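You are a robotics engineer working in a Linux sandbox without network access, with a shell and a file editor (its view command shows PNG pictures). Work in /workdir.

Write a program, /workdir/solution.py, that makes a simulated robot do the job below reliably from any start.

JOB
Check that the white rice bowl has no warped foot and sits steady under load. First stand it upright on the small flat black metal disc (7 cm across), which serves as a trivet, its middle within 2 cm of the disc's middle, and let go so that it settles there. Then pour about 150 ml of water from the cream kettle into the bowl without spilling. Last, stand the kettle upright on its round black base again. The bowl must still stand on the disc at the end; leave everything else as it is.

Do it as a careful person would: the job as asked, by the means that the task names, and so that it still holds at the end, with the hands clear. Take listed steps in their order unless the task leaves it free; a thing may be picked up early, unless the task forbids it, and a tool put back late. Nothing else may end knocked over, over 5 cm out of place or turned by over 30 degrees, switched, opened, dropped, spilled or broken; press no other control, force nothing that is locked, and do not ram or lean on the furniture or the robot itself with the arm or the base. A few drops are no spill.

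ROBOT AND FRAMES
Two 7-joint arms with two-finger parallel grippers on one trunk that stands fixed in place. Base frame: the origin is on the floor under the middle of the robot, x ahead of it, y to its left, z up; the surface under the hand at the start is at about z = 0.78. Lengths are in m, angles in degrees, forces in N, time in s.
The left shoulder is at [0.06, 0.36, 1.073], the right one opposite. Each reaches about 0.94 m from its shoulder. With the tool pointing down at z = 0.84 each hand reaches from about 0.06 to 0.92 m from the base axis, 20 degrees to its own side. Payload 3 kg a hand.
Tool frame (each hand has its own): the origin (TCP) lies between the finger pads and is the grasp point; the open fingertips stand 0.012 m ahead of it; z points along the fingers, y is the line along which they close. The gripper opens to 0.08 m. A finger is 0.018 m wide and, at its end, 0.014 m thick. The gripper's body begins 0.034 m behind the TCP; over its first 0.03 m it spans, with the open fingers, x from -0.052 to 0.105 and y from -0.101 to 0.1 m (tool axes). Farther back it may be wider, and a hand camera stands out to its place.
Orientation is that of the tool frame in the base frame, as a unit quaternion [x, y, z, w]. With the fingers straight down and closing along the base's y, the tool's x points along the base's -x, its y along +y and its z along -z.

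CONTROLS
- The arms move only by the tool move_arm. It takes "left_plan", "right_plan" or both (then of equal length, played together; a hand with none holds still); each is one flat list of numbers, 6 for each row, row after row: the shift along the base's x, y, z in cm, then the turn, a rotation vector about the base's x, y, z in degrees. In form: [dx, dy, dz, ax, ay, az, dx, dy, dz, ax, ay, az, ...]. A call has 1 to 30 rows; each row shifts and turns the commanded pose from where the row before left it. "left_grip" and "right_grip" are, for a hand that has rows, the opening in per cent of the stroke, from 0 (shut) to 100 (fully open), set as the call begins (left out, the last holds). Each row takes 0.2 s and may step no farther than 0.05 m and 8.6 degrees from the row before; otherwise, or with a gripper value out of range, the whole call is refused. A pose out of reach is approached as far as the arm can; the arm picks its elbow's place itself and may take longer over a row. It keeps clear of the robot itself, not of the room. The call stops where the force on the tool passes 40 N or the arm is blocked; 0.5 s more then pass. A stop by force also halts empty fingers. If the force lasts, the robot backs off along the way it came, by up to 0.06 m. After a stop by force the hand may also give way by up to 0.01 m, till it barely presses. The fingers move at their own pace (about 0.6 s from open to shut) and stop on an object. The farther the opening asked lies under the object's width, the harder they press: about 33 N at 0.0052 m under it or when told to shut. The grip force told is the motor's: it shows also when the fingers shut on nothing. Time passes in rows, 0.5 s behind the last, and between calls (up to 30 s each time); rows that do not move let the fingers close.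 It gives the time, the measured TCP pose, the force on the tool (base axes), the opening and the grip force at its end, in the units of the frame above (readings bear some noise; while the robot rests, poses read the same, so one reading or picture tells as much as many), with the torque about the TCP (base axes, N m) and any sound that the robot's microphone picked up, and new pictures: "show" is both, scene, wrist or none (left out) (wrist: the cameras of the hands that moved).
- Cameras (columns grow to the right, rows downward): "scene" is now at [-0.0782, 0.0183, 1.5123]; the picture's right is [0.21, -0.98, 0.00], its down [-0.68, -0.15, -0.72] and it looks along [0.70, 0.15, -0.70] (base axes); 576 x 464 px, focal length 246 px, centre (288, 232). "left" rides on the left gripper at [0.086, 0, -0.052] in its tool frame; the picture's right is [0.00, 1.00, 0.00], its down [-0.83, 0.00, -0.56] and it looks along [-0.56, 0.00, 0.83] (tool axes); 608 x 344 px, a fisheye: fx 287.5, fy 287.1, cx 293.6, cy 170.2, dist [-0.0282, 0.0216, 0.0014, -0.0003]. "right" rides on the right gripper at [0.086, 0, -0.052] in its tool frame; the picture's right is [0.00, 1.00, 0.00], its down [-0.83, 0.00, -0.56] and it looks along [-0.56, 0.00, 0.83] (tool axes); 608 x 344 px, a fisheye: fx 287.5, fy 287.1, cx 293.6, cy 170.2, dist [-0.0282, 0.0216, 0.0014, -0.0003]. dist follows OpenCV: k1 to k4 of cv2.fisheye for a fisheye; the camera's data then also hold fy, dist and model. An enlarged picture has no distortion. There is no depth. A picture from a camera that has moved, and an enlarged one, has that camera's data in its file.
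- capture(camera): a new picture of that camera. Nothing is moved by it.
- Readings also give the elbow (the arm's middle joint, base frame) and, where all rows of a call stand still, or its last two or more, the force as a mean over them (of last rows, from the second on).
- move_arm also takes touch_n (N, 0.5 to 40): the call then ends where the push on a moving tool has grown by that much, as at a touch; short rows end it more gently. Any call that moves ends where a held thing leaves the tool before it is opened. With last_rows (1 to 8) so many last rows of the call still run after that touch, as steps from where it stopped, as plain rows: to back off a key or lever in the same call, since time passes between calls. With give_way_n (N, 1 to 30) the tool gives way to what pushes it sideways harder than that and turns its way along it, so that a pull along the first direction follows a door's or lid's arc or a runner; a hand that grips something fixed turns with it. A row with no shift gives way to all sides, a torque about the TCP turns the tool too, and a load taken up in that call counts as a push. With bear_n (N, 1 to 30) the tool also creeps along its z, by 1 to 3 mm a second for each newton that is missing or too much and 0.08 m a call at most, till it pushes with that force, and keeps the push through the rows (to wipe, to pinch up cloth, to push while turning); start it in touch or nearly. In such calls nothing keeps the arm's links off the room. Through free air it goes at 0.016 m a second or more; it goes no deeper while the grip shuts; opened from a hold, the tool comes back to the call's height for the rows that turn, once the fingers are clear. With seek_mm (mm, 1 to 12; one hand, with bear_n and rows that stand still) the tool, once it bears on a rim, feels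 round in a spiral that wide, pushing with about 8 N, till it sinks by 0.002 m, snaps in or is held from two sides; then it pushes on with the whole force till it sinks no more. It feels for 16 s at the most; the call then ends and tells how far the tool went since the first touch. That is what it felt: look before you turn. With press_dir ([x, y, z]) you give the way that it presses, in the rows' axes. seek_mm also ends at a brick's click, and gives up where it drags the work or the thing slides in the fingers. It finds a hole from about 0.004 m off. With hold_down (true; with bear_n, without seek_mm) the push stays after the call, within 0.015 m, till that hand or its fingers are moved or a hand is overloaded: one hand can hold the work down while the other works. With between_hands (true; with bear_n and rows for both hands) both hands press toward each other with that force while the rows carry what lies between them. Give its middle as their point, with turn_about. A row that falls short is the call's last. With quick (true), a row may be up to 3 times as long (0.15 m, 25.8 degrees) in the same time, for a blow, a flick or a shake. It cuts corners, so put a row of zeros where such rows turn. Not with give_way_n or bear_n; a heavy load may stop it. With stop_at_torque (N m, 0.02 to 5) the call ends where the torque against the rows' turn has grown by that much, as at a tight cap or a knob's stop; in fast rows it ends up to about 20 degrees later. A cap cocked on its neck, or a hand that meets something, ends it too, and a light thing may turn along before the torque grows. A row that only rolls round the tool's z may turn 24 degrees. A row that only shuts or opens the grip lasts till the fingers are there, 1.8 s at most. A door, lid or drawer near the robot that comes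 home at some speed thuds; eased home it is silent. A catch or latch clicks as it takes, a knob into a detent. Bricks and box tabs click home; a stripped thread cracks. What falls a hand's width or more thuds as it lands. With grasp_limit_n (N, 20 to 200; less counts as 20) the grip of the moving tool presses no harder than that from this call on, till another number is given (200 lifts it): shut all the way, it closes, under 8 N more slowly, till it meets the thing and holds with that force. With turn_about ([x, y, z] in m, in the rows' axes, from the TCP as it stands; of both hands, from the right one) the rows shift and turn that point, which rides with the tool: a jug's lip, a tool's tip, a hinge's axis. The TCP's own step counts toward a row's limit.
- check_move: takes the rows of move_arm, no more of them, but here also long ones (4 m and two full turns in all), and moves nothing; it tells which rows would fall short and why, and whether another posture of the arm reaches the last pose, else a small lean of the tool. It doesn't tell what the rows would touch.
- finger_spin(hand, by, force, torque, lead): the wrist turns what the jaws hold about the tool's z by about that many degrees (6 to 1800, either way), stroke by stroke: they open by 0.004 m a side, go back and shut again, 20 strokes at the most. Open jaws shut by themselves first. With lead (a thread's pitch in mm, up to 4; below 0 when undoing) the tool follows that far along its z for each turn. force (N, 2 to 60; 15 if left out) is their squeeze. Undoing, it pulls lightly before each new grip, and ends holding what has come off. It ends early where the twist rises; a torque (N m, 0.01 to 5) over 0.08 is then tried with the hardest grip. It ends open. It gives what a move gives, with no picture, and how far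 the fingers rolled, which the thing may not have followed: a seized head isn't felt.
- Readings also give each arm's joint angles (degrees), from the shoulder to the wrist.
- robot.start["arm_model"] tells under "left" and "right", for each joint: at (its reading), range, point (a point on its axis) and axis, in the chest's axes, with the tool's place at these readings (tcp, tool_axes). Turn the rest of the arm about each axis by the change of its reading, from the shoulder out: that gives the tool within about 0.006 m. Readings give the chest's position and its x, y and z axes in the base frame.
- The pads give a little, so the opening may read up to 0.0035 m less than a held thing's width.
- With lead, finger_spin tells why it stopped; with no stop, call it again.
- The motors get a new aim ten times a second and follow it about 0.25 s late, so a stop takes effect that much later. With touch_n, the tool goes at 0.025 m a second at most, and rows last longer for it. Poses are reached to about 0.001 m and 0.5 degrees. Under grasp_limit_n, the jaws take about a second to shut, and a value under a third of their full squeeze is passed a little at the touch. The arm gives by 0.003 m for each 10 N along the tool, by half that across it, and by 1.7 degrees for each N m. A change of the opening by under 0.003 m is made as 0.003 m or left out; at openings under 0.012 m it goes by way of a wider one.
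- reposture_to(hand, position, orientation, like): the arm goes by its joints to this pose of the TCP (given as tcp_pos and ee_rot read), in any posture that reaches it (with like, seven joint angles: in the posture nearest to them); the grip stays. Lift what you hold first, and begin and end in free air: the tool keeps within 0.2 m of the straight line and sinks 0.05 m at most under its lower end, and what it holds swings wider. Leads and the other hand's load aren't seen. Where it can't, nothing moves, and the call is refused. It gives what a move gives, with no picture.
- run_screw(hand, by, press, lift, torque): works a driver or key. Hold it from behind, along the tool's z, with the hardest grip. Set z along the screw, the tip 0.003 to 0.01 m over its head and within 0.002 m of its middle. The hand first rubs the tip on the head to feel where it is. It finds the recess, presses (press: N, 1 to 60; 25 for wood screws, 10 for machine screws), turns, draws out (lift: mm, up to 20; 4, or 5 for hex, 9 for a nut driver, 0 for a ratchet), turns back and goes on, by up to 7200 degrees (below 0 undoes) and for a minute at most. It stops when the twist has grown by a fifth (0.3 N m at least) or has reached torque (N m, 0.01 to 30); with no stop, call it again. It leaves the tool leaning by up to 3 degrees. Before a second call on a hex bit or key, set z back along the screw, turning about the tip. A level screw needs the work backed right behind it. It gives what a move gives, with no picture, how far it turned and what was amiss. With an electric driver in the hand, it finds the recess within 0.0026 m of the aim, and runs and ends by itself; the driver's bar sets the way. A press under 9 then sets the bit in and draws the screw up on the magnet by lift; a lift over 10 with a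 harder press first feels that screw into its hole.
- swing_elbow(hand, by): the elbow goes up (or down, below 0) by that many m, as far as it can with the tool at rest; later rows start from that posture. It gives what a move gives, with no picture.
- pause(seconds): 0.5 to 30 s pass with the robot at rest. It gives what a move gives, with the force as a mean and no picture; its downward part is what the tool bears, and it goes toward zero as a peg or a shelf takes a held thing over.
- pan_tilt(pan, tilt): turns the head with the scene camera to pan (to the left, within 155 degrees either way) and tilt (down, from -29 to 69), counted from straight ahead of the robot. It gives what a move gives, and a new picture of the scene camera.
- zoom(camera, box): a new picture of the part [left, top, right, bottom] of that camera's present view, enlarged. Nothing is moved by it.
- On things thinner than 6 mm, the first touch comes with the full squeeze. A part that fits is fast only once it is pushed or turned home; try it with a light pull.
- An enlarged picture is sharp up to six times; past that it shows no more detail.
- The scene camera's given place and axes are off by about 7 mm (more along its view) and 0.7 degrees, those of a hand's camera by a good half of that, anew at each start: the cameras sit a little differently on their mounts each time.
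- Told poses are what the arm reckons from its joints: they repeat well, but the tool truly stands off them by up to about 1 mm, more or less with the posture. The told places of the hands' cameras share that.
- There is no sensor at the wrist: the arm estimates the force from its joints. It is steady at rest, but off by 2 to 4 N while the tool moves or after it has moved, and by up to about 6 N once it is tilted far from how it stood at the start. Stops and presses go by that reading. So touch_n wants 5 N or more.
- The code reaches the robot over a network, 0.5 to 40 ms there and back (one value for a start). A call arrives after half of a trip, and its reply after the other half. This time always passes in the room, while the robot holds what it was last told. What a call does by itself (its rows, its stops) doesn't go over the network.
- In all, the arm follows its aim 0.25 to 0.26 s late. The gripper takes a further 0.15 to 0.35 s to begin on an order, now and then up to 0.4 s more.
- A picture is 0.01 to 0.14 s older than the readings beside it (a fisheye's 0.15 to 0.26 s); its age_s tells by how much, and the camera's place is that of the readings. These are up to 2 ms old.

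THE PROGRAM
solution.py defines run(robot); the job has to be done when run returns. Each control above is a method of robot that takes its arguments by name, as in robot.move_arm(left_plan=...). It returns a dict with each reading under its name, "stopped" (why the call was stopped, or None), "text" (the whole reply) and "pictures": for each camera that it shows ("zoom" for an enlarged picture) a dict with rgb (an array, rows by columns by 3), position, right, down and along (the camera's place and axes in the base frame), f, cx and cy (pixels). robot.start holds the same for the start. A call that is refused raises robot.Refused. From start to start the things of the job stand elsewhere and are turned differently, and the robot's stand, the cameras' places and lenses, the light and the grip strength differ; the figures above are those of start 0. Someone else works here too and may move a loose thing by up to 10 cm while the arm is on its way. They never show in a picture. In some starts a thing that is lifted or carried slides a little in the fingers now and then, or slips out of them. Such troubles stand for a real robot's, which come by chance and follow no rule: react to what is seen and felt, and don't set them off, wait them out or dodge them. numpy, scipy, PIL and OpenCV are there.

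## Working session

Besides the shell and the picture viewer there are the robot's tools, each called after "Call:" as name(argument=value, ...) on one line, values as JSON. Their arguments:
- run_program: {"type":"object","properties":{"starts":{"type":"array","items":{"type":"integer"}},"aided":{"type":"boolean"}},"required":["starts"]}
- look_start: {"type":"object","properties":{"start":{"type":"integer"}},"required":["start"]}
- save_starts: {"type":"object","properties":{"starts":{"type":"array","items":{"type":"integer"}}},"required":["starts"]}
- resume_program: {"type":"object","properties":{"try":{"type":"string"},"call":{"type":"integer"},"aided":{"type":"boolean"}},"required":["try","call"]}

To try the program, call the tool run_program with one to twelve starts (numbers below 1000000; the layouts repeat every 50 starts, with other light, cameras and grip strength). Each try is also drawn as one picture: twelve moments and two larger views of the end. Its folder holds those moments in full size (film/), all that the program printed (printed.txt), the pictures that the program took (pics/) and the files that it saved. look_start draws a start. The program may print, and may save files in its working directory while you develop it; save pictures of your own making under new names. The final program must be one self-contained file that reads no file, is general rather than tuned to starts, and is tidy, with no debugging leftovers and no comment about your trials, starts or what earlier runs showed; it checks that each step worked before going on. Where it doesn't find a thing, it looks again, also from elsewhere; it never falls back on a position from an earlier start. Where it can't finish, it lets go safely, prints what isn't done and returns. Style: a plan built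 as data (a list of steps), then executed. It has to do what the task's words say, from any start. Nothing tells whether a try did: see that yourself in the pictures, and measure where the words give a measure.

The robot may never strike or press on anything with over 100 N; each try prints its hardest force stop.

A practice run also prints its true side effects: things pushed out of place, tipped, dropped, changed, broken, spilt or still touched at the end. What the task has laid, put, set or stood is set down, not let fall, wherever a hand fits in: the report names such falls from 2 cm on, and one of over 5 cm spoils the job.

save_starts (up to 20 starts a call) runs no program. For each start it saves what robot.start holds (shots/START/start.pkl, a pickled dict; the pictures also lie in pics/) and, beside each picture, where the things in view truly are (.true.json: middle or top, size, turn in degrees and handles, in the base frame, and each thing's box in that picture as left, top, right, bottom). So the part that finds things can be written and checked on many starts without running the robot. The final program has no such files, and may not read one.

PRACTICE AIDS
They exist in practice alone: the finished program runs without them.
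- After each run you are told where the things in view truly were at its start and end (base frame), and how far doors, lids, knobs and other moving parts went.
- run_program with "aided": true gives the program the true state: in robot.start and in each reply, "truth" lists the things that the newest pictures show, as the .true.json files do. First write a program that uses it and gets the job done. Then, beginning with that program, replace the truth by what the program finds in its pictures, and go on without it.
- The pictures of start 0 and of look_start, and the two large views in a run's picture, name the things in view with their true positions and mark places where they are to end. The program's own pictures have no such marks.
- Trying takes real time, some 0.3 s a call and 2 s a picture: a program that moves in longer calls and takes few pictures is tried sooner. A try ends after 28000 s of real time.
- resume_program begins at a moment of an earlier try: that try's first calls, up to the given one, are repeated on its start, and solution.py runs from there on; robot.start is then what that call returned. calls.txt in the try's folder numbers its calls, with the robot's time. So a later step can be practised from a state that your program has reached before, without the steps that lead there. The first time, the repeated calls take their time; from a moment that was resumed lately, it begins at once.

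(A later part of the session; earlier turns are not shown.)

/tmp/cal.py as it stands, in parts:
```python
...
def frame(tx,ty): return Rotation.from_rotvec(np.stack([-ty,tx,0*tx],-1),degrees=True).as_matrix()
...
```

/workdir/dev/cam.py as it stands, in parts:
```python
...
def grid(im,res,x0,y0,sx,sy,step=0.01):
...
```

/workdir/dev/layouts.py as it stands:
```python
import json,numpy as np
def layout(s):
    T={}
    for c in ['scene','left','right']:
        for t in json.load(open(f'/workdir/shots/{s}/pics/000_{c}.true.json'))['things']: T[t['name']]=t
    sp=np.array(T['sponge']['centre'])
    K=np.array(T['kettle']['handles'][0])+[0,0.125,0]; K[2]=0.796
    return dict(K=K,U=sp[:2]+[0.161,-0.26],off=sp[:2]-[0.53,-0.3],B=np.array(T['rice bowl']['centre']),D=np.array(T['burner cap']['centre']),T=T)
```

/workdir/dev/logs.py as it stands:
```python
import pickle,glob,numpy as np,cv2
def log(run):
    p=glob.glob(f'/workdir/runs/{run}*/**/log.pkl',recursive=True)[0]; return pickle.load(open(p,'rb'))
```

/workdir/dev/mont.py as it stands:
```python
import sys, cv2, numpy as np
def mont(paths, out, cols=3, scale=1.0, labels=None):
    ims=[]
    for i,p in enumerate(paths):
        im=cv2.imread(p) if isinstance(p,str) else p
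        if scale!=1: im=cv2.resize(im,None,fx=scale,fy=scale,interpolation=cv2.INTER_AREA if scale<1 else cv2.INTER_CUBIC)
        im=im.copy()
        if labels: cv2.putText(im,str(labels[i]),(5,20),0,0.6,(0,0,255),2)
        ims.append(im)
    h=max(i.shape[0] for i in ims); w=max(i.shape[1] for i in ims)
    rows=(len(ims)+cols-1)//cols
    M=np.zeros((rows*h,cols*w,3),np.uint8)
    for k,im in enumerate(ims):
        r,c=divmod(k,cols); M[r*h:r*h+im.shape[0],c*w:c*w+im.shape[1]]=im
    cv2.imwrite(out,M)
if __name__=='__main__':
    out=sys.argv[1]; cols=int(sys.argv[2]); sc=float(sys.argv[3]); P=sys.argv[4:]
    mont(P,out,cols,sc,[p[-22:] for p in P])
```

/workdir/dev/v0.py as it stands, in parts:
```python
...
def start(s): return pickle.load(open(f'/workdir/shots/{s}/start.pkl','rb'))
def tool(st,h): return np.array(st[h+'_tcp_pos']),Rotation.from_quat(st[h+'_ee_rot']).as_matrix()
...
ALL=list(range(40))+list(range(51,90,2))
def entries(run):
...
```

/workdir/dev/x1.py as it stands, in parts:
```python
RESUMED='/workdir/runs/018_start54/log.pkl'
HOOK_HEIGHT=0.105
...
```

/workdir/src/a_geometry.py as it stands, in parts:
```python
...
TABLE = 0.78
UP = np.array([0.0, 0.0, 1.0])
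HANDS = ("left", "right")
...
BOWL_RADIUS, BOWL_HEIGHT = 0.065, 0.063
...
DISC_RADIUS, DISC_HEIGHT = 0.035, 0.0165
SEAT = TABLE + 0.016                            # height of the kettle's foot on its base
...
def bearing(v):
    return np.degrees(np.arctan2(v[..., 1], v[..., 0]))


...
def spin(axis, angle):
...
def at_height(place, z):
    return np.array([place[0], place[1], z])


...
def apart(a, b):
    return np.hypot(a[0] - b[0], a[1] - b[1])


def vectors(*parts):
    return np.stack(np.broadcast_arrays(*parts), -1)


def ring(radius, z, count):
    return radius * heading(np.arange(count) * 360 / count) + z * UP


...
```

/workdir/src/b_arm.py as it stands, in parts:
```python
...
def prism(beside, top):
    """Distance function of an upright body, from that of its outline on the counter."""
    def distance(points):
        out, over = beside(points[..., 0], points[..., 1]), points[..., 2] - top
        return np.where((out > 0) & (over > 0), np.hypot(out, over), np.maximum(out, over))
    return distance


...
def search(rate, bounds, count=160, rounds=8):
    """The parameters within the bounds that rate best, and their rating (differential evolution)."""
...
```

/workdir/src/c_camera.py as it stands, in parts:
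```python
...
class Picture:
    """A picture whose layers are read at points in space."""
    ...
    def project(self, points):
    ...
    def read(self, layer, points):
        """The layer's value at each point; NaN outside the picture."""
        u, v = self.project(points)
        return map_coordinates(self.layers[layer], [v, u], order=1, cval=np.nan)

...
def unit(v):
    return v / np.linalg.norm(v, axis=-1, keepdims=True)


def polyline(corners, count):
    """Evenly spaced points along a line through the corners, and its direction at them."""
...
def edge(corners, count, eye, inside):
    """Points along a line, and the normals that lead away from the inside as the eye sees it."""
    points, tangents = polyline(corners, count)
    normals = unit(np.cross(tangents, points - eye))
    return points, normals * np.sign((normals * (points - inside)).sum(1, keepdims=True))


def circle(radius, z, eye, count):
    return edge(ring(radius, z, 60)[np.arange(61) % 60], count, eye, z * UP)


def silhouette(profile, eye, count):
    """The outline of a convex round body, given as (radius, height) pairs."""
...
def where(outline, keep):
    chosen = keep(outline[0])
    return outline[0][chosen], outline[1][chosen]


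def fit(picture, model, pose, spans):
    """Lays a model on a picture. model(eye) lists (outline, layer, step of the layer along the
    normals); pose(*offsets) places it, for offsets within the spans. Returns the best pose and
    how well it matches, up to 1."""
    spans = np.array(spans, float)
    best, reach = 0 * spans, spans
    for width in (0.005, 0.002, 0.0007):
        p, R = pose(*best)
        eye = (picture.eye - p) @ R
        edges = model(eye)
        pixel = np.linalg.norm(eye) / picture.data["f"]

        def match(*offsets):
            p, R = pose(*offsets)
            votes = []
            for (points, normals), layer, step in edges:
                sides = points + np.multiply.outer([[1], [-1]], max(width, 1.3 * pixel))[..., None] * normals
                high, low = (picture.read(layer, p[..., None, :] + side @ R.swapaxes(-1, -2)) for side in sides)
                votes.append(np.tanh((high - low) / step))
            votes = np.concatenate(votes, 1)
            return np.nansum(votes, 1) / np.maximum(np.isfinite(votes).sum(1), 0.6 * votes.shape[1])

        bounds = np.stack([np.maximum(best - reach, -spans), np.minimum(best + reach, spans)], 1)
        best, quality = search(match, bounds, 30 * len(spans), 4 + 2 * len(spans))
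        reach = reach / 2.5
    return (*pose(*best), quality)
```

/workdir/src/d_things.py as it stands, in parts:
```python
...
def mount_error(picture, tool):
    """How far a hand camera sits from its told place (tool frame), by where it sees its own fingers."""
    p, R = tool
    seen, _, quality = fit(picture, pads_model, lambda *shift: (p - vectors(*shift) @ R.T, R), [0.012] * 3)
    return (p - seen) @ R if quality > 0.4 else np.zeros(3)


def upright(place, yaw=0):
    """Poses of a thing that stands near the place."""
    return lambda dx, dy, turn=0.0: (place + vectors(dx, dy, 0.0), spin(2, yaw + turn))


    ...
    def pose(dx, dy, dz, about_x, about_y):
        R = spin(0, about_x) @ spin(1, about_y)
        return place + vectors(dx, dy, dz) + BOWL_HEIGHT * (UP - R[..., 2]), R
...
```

View /tmp/m.png

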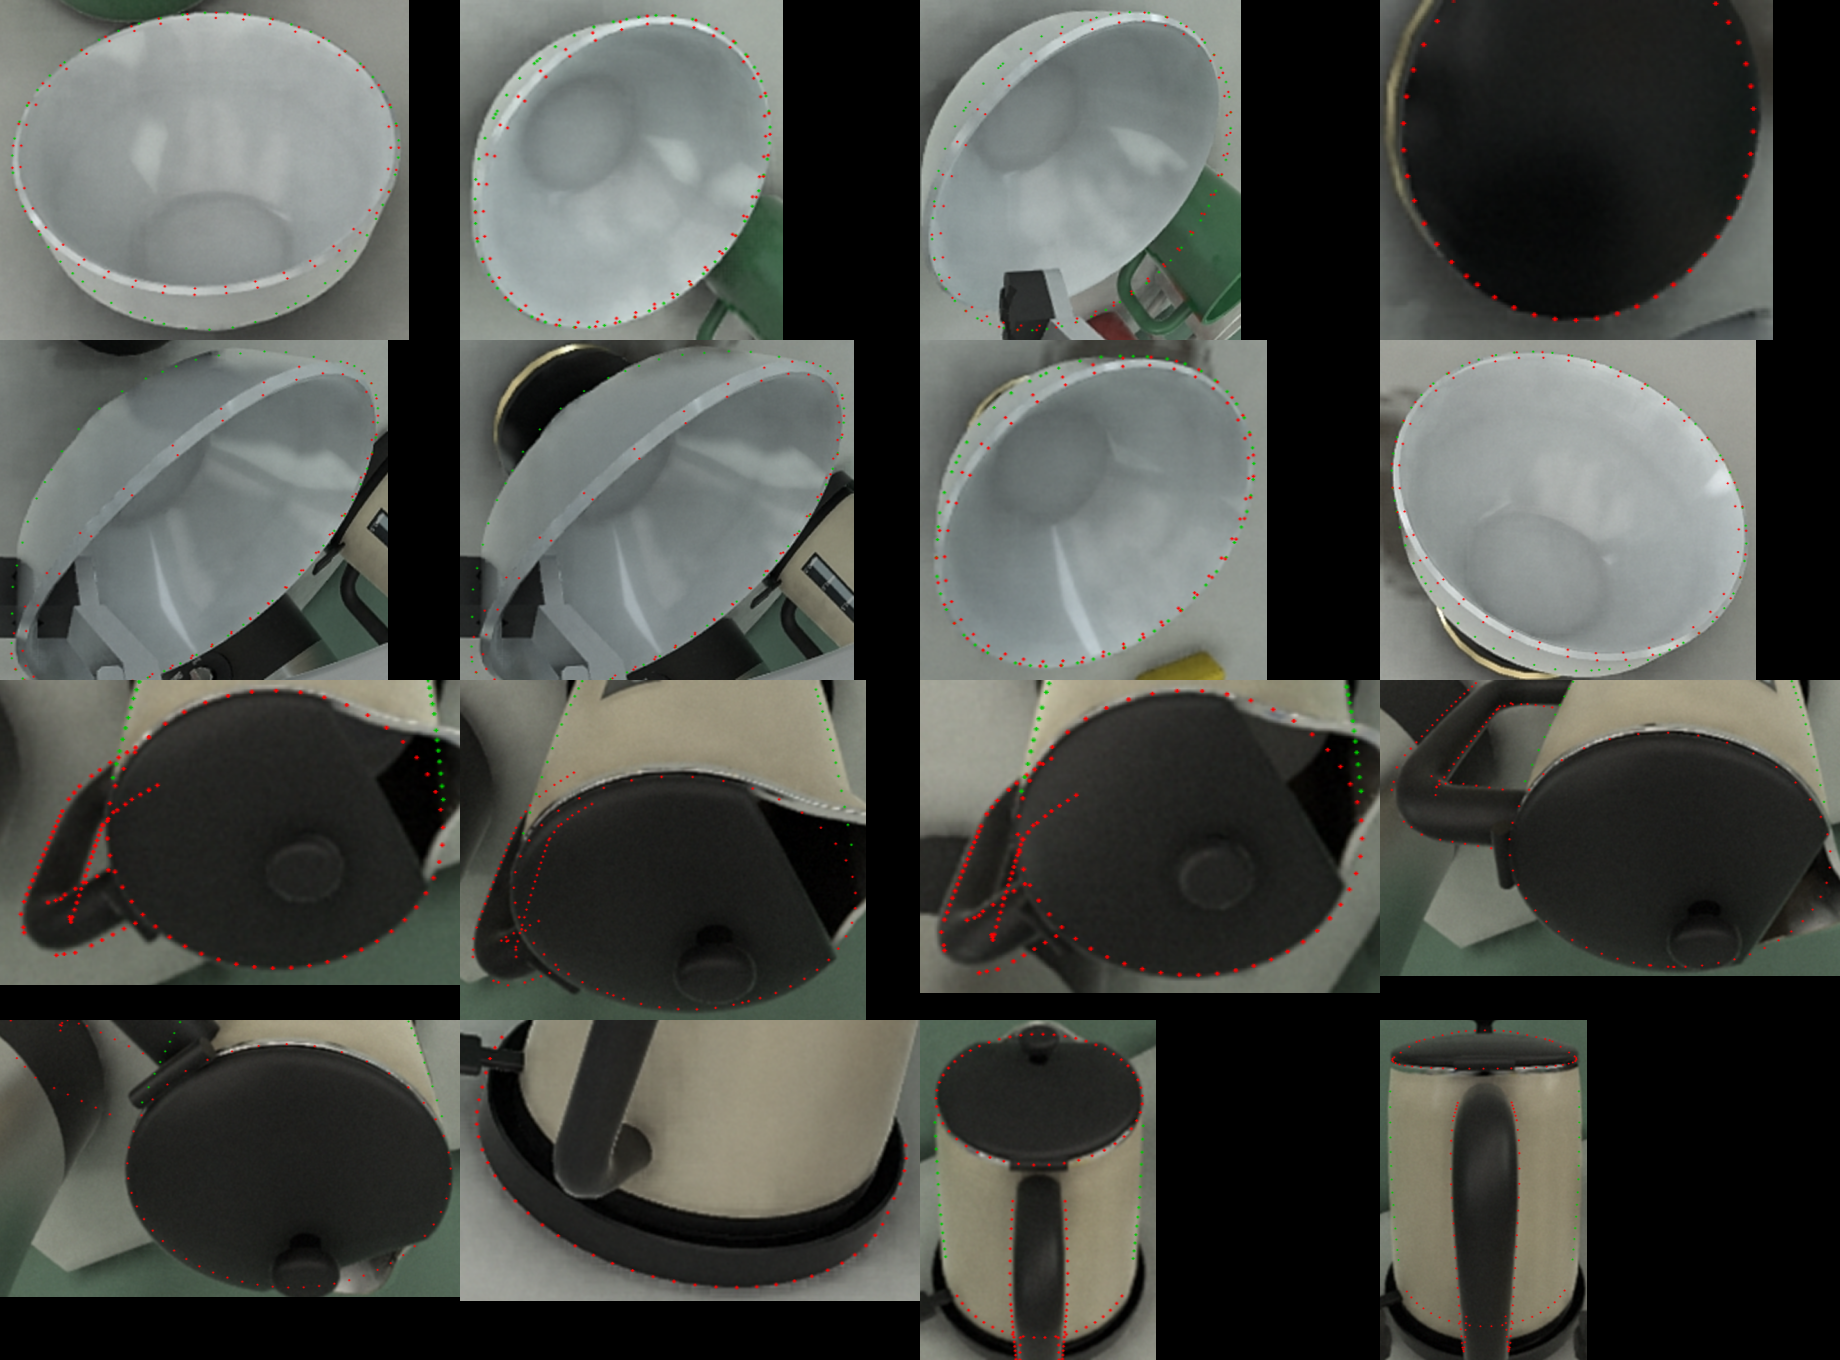

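```bash
cd /workdir && python - <<'E'
s=open('src/c_camera.py').read()
s=s.replace("search(match, bounds, 30 * len(spans), 4 + 2 * len(spans))","search(match, bounds, 50 * len(spans), 3 * len(spans) + 4)").replace("reach = reach / 2.5","reach = reach / 2")
open('src/c_camera.py','w').write(s)
E
cat > dev/shape.py <<'E'
exec(open('/workdir/dev/v0.py').read())
def score(pic,model,p,R,w):
    eye=(pic.eye-p)@R; w=max(w,1.3*np.linalg.norm(eye)/pic.data['f']); v=[]
    for (pt,n),l,st in model(eye): v.append(np.tanh((pic.read(l,p+(pt+w*n)@R.T)-pic.read(l,p+(pt-w*n)@R.T))/st))
    v=np.concatenate(v); return np.nansum(v)/max(np.isfinite(v).sum(),0.6*len(v))
def optimise(make,x,data,span,steps=(2,1,0.5,0.25)):
    x=np.array(x,float)
    for st in steps:
        m=make(x/1000); poses=[fit(pic,m,pose,span)[:2] for pic,pose,_ in data]
        err=np.array([(p-pose(*np.zeros(len(span)))[0])@R for (p,R),(_,pose,_) in zip(poses,data)])*1000
        f=lambda x:sum(wt*score(pic,make(x/1000),p,R,st*0.001) for (pic,_,wt),(p,R) in zip(data,poses))/sum(d[2] for d in data)
        best=f(x)
        for sweep in range(3):
            for i in range(len(x)):
                for sg in(1,-1):
                    y=x.copy(); y[i]+=sg*st; s=f(y)
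                    if s>best+1e-4: x,best=y,s; break
        print(st,'%.3f'%best,x.round(1).tolist(),err.mean(0).round(1),err.std(0).round(1),flush=True)
    return x
def shots(name,lim=(130,470,40,230)):
    for s in ALL:
        st=start(s); L=layout(s)
        for h in HANDS:
            pic=Picture(st['pictures'][h]); u,v=pic.project(L[name]+(0.1 if name=='K' else 0)*UP)
            if lim[0]<u<lim[1] and lim[2]<v<lim[3]:
                p,R=tool(st,h); yield Picture(st['pictures'][h],R@mount_error(pic,(p,R))),L
E
cat > /tmp/tk.py <<'E'
exec(open('/workdir/dev/shape.py').read())
def make(c):
    H=[(-0.068,0,c[0]),(-0.1,0,c[1]),(-c[2],0,c[3]),(-c[4],0,0.162),(-c[5],0,0.065),(-c[6],0,c[7]),(-0.105,0,c[8]),(-0.084,0,c[9])]
    def model(eye):
        bar,along=polyline(H,36); across=unit(np.cross(along,bar-eye))
        half=np.hypot(c[10]*across[:,1],c[11]*np.linalg.norm(across[:,::2],axis=1))[:,None]
        body=silhouette([(c[12],0.02),(c[13],0.105),(c[14],0.19)],eye,70)
        pad=np.array([(c[20],-c[22],c[23]),(c[21],-c[22],c[24]),(c[21],c[22],c[24]),(c[20],c[22],c[23])])@spin(2,120).T
        return [((bar+half*across,across),"bright",0.3),((bar-half*across,-across),"bright",0.3),(where(body,lambda p:abs(p[:,2]-0.105)<0.078),"warm",-0.1),
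            (silhouette([(c[15],c[16]),(0.045,c[17]),(0.02,c[18])],eye,50),"bright",0.3),(where(circle(c[12],c[19],eye,60),lambda p:p@unit(eye*(1,1,0))>0.04),"bright",-0.4),
            (edge(pad,12,eye,pad.mean(0)),"bright",0.3)]
    return model
data=[(pic,upright(L['K'],90),1) for pic,L in shots('K',(130,470,60,230))][:30]; print(len(data))
data+=[(e['P'],upright(e['K'],e['spout']),4 if e['call']>75 else 1.5) for e in entries('018_start54') if e['tag']=='kettle' and e['call']<85]
e=entries('020_')[0]; 
optimise(make,[180,181,114,175,120,126,120,51,45,44,13,10,76.5,70,61.5,60,195,204,209,20,98,117,10,24,27],data,[0.002,0.002,0.7])
E
cat > /tmp/tb.py <<'E'
exec(open('/workdir/dev/shape.py').read())
def make(c):
    prof=[(c[0],0),(c[1],0.017),(c[2],0.031),(c[3],0.046),(c[4],c[5])]
    return lambda eye:[(silhouette(prof,eye,60),"warm",0.04),(circle(c[4],c[5],eye,40),"bright",-0.08),(circle(c[6],c[7],eye,40),"bright",0.08)]
E=entries('018_start54')
data=[(pic,upright(at_height(L['B'],TABLE)),1) for pic,L in shots('B',(100,500,40,230))][:40]; print(len(data))
data+=[(e['P'],upright(e['B']-0.0315*UP),5) for e in E if e['tag']=='bowl' and e['call']<22]
optimise(make,[26,43,53,60.5,65.2,61.5,62.5,61.5],data,[0.004,0.004])
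def make(c):
    return lambda eye:[(silhouette([(c[0],c[1]),(c[2],c[3]),(0.004,0.0165)],eye,50),"bright",0.5)]
data=[(pic,upright(at_height(L['D'],TABLE)),1) for pic,L in shots('D',(60,540,10,230))][:40]; print(len(data))
data+=[(e['P'],upright(e['D']),3) for e in E if e['tag']=='disc']
optimise(make,[34,5,34,11],data,[0.003,0.003])
def make(c):
    return lambda eye:[(where(silhouette([(c[0],c[1]),(c[2],c[3])],eye,70),lambda p:p@unit(eye*(1,1,0))>-0.02),"bright",0.5)]
data=[(pic,upright(at_height(L['T']['kettle base']['centre'],SEAT)),1) for pic,L in shots('K',(130,470,60,260))][:40]; print(len(data))
optimise(make,[88.5,-14,88.5,5],data,[0.002,0.002])
E
export OMP_NUM_THREADS=1; (python /tmp/tk.py > /tmp/p1.txt 2>&1 & python /tmp/tb.py > /tmp/p2.txt 2>&1; wait); cat /tmp/p1.txt /tmp/p2.txt
```

```text
22
2 0.599 [178.0, 181.0, 112.0, 173.0, 120.0, 126.0, 118.0, 51.0, 43.0, 40.0, 11.0, 10.0, 80.5, 70.0, 61.5, 60.0, 197.0, 204.0, 209.0, 20.0, 104.0, 123.0, 12.0, 22.0, 21.0] [-0.1  0.   0. ] [1.3 1.2 0. ]
1 0.600 [178.0, 181.0, 113.0, 173.0, 121.0, 126.0, 117.0, 51.0, 44.0, 40.0, 11.0, 10.0, 80.5, 70.0, 61.5, 60.0, 198.0, 204.0, 208.0, 20.0, 107.0, 125.0, 13.0, 22.0, 21.0] [-0.3 -0.   0. ] [1.2 1.4 0. ]
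0.5 0.605 [178.0, 181.5, 113.0, 173.0, 121.0, 126.0, 117.0, 51.5, 44.0, 40.0, 11.0, 10.5, 80.5, 70.0, 61.0, 59.5, 197.5, 203.5, 208.0, 20.0, 107.0, 125.5, 13.0, 22.0, 21.0] [-0.1 -0.1  0. ] [1.1 1.4 0. ]
0.25 0.606 [178.0, 181.2, 113.0, 173.0, 121.2, 126.0, 117.0, 51.5, 44.0, 40.0, 11.0, 10.5, 80.5, 70.0, 61.0, 59.5, 197.8, 203.5, 208.0, 20.0, 107.0, 125.5, 13.0, 22.0, 21.0] [-0.1 -0.   0. ] [1.1 1.4 0. ]
40
2 0.520 [22.0, 41.0, 51.0, 58.5, 67.2, 63.5, 60.5, 61.5] [-1.9  0.5  0. ] [1.6 2.  0. ]
1 0.493 [22.0, 43.0, 50.0, 57.5, 66.2, 63.5, 59.5, 60.5] [-2.1  0.4  0. ] [1.6 2.  0. ]
0.5 0.492 [22.0, 42.0, 49.5, 57.5, 66.2, 64.0, 59.5, 61.0] [-2.3  0.6  0. ] [1.5 1.9 0. ]
0.25 0.494 [22.0, 41.5, 49.2, 57.5, 66.0, 64.2, 59.8, 61.8] [-2.5  0.6  0. ] [1.4 1.9 0. ]
30
2 0.631 [34.0, 5.0, 34.0, 13.0] [0.  0.2 0. ] [1.8 1.6 0. ]
1 0.622 [34.0, 6.0, 34.0, 13.0] [-0.1  0.   0. ] [1.8 1.6 0. ]
0.5 0.617 [34.0, 7.0, 34.5, 12.5] [-0.2 -0.1  0. ] [1.7 1.6 0. ]
0.25 0.617 [34.0, 7.2, 34.8, 12.8] [-0.3 -0.1  0. ] [1.7 1.7 0. ]
Traceback (most recent call last):
  File "/tmp/tb.py", line 16, in <module>
    data=[(pic,upright(at_height(L['T']['kettle base']['centre'],SEAT)),1) for pic,L in shots('K',(130,470,60,260))][:40]; print(len(data))
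                                 ~~~~~~^^^^^^^^^^^^^^^
KeyError: 'kettle base'
```

```bash
cd /workdir && cat > src/d_things.py <<'E'
# ---------------------------------------------------------------- how the things look
# Each model is given about the middle of the thing's foot, the kettle's with its spout along x.

BOWL_PROFILE = [(0.024, 0.0), (0.042, 0.017), (0.051, 0.031), (0.0585, 0.046), (0.066, 0.062)]
HANDLE = [(-0.068, 0, 0.178), (-0.1, 0, 0.181), (-0.113, 0, 0.173), (-0.121, 0, 0.162),
          (-0.126, 0, 0.065), (-0.117, 0, 0.0515), (-0.105, 0, 0.044), (-0.084, 0, 0.04)]
SWITCH = np.array([(0.107, -0.013, 0.022), (0.1255, -0.013, 0.021), (0.1255, 0.013, 0.021),
                   (0.107, 0.013, 0.022)]) @ spin(2, 120).T


def pads_model(eye):
    """The dark pads of the open fingers, in the tool frame."""
    corners = np.array([(0.009, 0.0405, 0.0089), (0.009, 0.0495, 0.0089), (0.009, 0.0495, -0.0056),
                        (0.009, 0.0396, -0.0146), (0.009, 0.0346, -0.0146)])
    return [(edge(corners * (1, side, 1), 30, eye, (0.009, 0.04 * side, -0.005)), "bright", 0.4) for side in (1, -1)]


def bowl_model(eye):
    """Bluer than the counter, with a bright band for a rim."""
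    return [(silhouette(BOWL_PROFILE, eye, 60), "warm", 0.04), (circle(0.066, 0.062, eye, 40), "bright", -0.08),
            (circle(0.0615, 0.061, eye, 40), "bright", 0.08)]


def disc_model(eye):
    return [(silhouette([(0.034, 0.007), (0.0347, 0.0127), (0.004, DISC_HEIGHT)], eye, 50), "bright", 0.5)]


def base_model(eye):
    """The front of the base, which a kettle on it does not hide."""
    outline = silhouette([(0.0885, -0.014), (0.0885, 0.005)], eye, 70)
    return [(where(outline, lambda p: p @ unit(eye * (1, 1, 0)) > -0.02), "bright", 0.5)]


def kettle_model(eye):
    """Both sides of the handle, the flanks, the lid, the black band round the foot and the switch."""
    bar, along = polyline(HANDLE, 36)
    across = unit(np.cross(along, bar - eye))
    body = silhouette([(0.08, 0.02), (0.061, 0.19)], eye, 70)
    return [((bar + 0.011 * across, across), "bright", 0.3), ((bar - 0.011 * across, -across), "bright", 0.3),
            (where(body, lambda p: abs(p[:, 2] - 0.105) < 0.078), "warm", -0.1),
            (silhouette([(0.0595, 0.1978), (0.045, 0.2035), (0.02, 0.208)], eye, 50), "bright", 0.3),
            (where(circle(0.08, 0.02, eye, 60), lambda p: p @ unit(eye * (1, 1, 0)) > 0.04), "bright", -0.4),
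            (edge(SWITCH, 12, eye, SWITCH.mean(0)), "bright", 0.3)]


def mount_error(picture, tool):
    """How far a hand camera sits from its told place (tool frame), by where it sees its own fingers."""
    p, R = tool
    seen, _, quality = fit(picture, pads_model, lambda *shift: (p - vectors(*shift) @ R.T, R), [0.012] * 3)
    return (p - seen) @ R if quality > 0.4 else np.zeros(3)


def upright(place, yaw=0):
    """Poses of a thing that stands near the place."""
    return lambda dx, dy, turn=0.0: (place + vectors(dx, dy, 0.0), spin(2, yaw + turn))


def loose(place):
    """Poses of a bowl near the place, tilted about the middle of its rim."""
    def pose(dx, dy, dz, about_x, about_y):
        R = spin(0, about_x) @ spin(1, about_y)
        return place + vectors(dx, dy, dz) + BOWL_HEIGHT * (UP - R[..., 2]), R
    return pose


# Where, seen along x, a thing shows (1) or does not show (-1) a kind of colour.
SIGNS = {
    "bowl": [("pale", 1, ring(0.048, 0.058, 10)), ("pale", 1, ring(0.02, 0.05, 4)), ("pale", -1, ring(0.088, 0.05, 14))],
    "disc": [("dark", 1, ring(0.02, 0.014, 8)), ("dark", -1, ring(0.052, 0.008, 14))],
    "kettle": [("cream", 1, np.concatenate([ring(0.03, z, 4) for z in (0.04, 0.08, 0.12)])),
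               ("cream", -1, np.array([(0, y, z) for y in (-0.095, 0.095) for z in (0.06, 0.14)])),
               ("dark", 1, ring(0.085, 0.015, 12)[4:9]), ("dark", 1, ring(0.03, 0.215, 5))],
    "urn": [("dark", 1, ring(0.11, 0.02, 18)[6:13]), ("dark", 1, ring(0.11, 0.07, 18)[6:13]),
            ("dark", -1, ring(0.15, 0.0, 18)[6:13]), ("dark", -1, ring(0.11, 0.14, 18)[7:12])]}


class Overview:
    """A picture of the whole counter, sorted by colour against the counter's own."""
    CORNER, CELL = np.array([0.26, -0.7, TABLE]), 0.008

    def __init__(self, picture):
        self.picture = picture
        self.grid = self.CORNER + self.CELL * vectors(*np.indices((90, 190)), 0)
        counter = {name: np.nanmedian(picture.read(name, self.grid[10:60, 50:140])) for name in picture.layers}
        bright = picture.layers["bright"] / counter["bright"]
        warm, green = (picture.layers[name] - counter[name] for name in ("warm", "green"))
        cream = (bright > 0.55) & (abs(warm - 0.27) < 0.17) & (abs(green) < 0.1)
        kinds = {"dark": bright < 0.45, "cream": cream,
                 "pale": (bright > 0.7) & (abs(warm + 0.11) < 0.088) & (abs(green) < 0.04),
                 "coloured": (np.hypot(warm, 1.5 * green) > 0.25) & ~cream}
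        picture.layers.update({name: np.float32(mask) for name, mask in kinds.items()})

    def candidates(self, name, count=3):
        """The places on the counter that look most like the thing's foot, best first."""
        places = self.grid[:, :165].reshape(-1, 3)
        facing = spin(2, bearing(places - self.picture.eye)).swapaxes(1, 2)
        score = sum(sign * np.nan_to_num(self.picture.read(kind, places[:, None] + points @ facing)).mean(1)
                    for kind, sign, points in SIGNS[name])
        for _ in range(count):
            best = places[score.argmax()]
            near = np.linalg.norm(places - best, axis=1) < 0.06
            yield places[near & (score > score.max() - 0.1)].mean(0)
            score[near] = -9

    def clutter(self):
        """Distance function of the coloured things of about a mug's height."""
        taken = np.all([self.picture.read("coloured", self.grid + z * UP) > 0.5 for z in (0.02, 0.06)], 0)
        free = distance_transform_edt(~taken) * self.CELL
        cells = lambda x, y: [(x - self.CORNER[0]) / self.CELL, (y - self.CORNER[1]) / self.CELL]
        return prism(lambda x, y: map_coordinates(free, cells(x, y), order=1, mode="nearest"), TABLE + 0.1)
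E
cat > dev/v2.py <<'E'
exec(open('/workdir/dev/v0.py').read())
E=[];ims=[]
for s in ALL:
    st=start(s); L=layout(s); t0=time.time(); o=Overview(Picture(st['pictures']['scene'])); row=[]
    for n,k in (('bowl','B'),('disc','D'),('kettle','K'),('urn','U')):
        c=list(o.candidates(n)); d=[apart(x,L[k]) for x in c]; row+=list((c[0][:2]-L[k][:2])*1000)
        if d[0]>0.04: print(s,n,np.round(d,2),c[0][:2]); 
    E.append(row)
    if len(ims)<8 and s%4==1:
        im=np.asarray(o.picture.data['rgb'])[:,:,::-1].copy()
        for k,c in (('pale',(255,0,0)),('cream',(0,160,255)),('coloured',(255,0,255))): im[o.picture.layers[k]>0]=c
        g=o.grid[::2,::2].reshape(-1,3); g=g[o.clutter()(g)<=0]
        for u,v in zip(*o.picture.project(g)): cv2.circle(im,(int(u),int(v)),1,(0,255,0),-1)
        ims.append(im[100:400])
E=np.array(E); E[np.abs(E)>45]=np.nan; print(np.nanmean(E,0).round(1),np.nanstd(E,0).round(1),time.time()-t0)
mont(ims[:6],'/tmp/m.png',3)
E
export OMP_NUM_THREADS=1; python dev/v2.py
```

```text
9 kettle [0.61 0.03 0.76] [0.9213 0.5147]
13 kettle [0.05 0.15 0.26] [ 0.884 -0.284]
14 disc [0.5  0.02 0.63] [0.828  0.4623]
16 kettle [0.04 0.49 0.65] [ 0.904 -0.106]
25 kettle [0.05 0.37 0.09] [ 0.836 -0.312]
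25 urn [0.04 0.78 0.63] [ 0.7213 -0.5867]
26 kettle [0.48 0.18 0.41] [ 0.732 -0.56 ]
29 bowl [0.25 0.54 0.02] [ 0.9   -0.044]
51 disc [0.66 0.02 0.47] [0.952 0.192]
89 kettle [0.17 0.02 0.62] [ 0.936 -0.316]
[10.2  1.6  3.8  0.4  5.7 -1.6  9.1  0.5] [11.7 10.4  8.5  9.9 12.8 13.4 11.3 11.8] 0.14481019973754883
```

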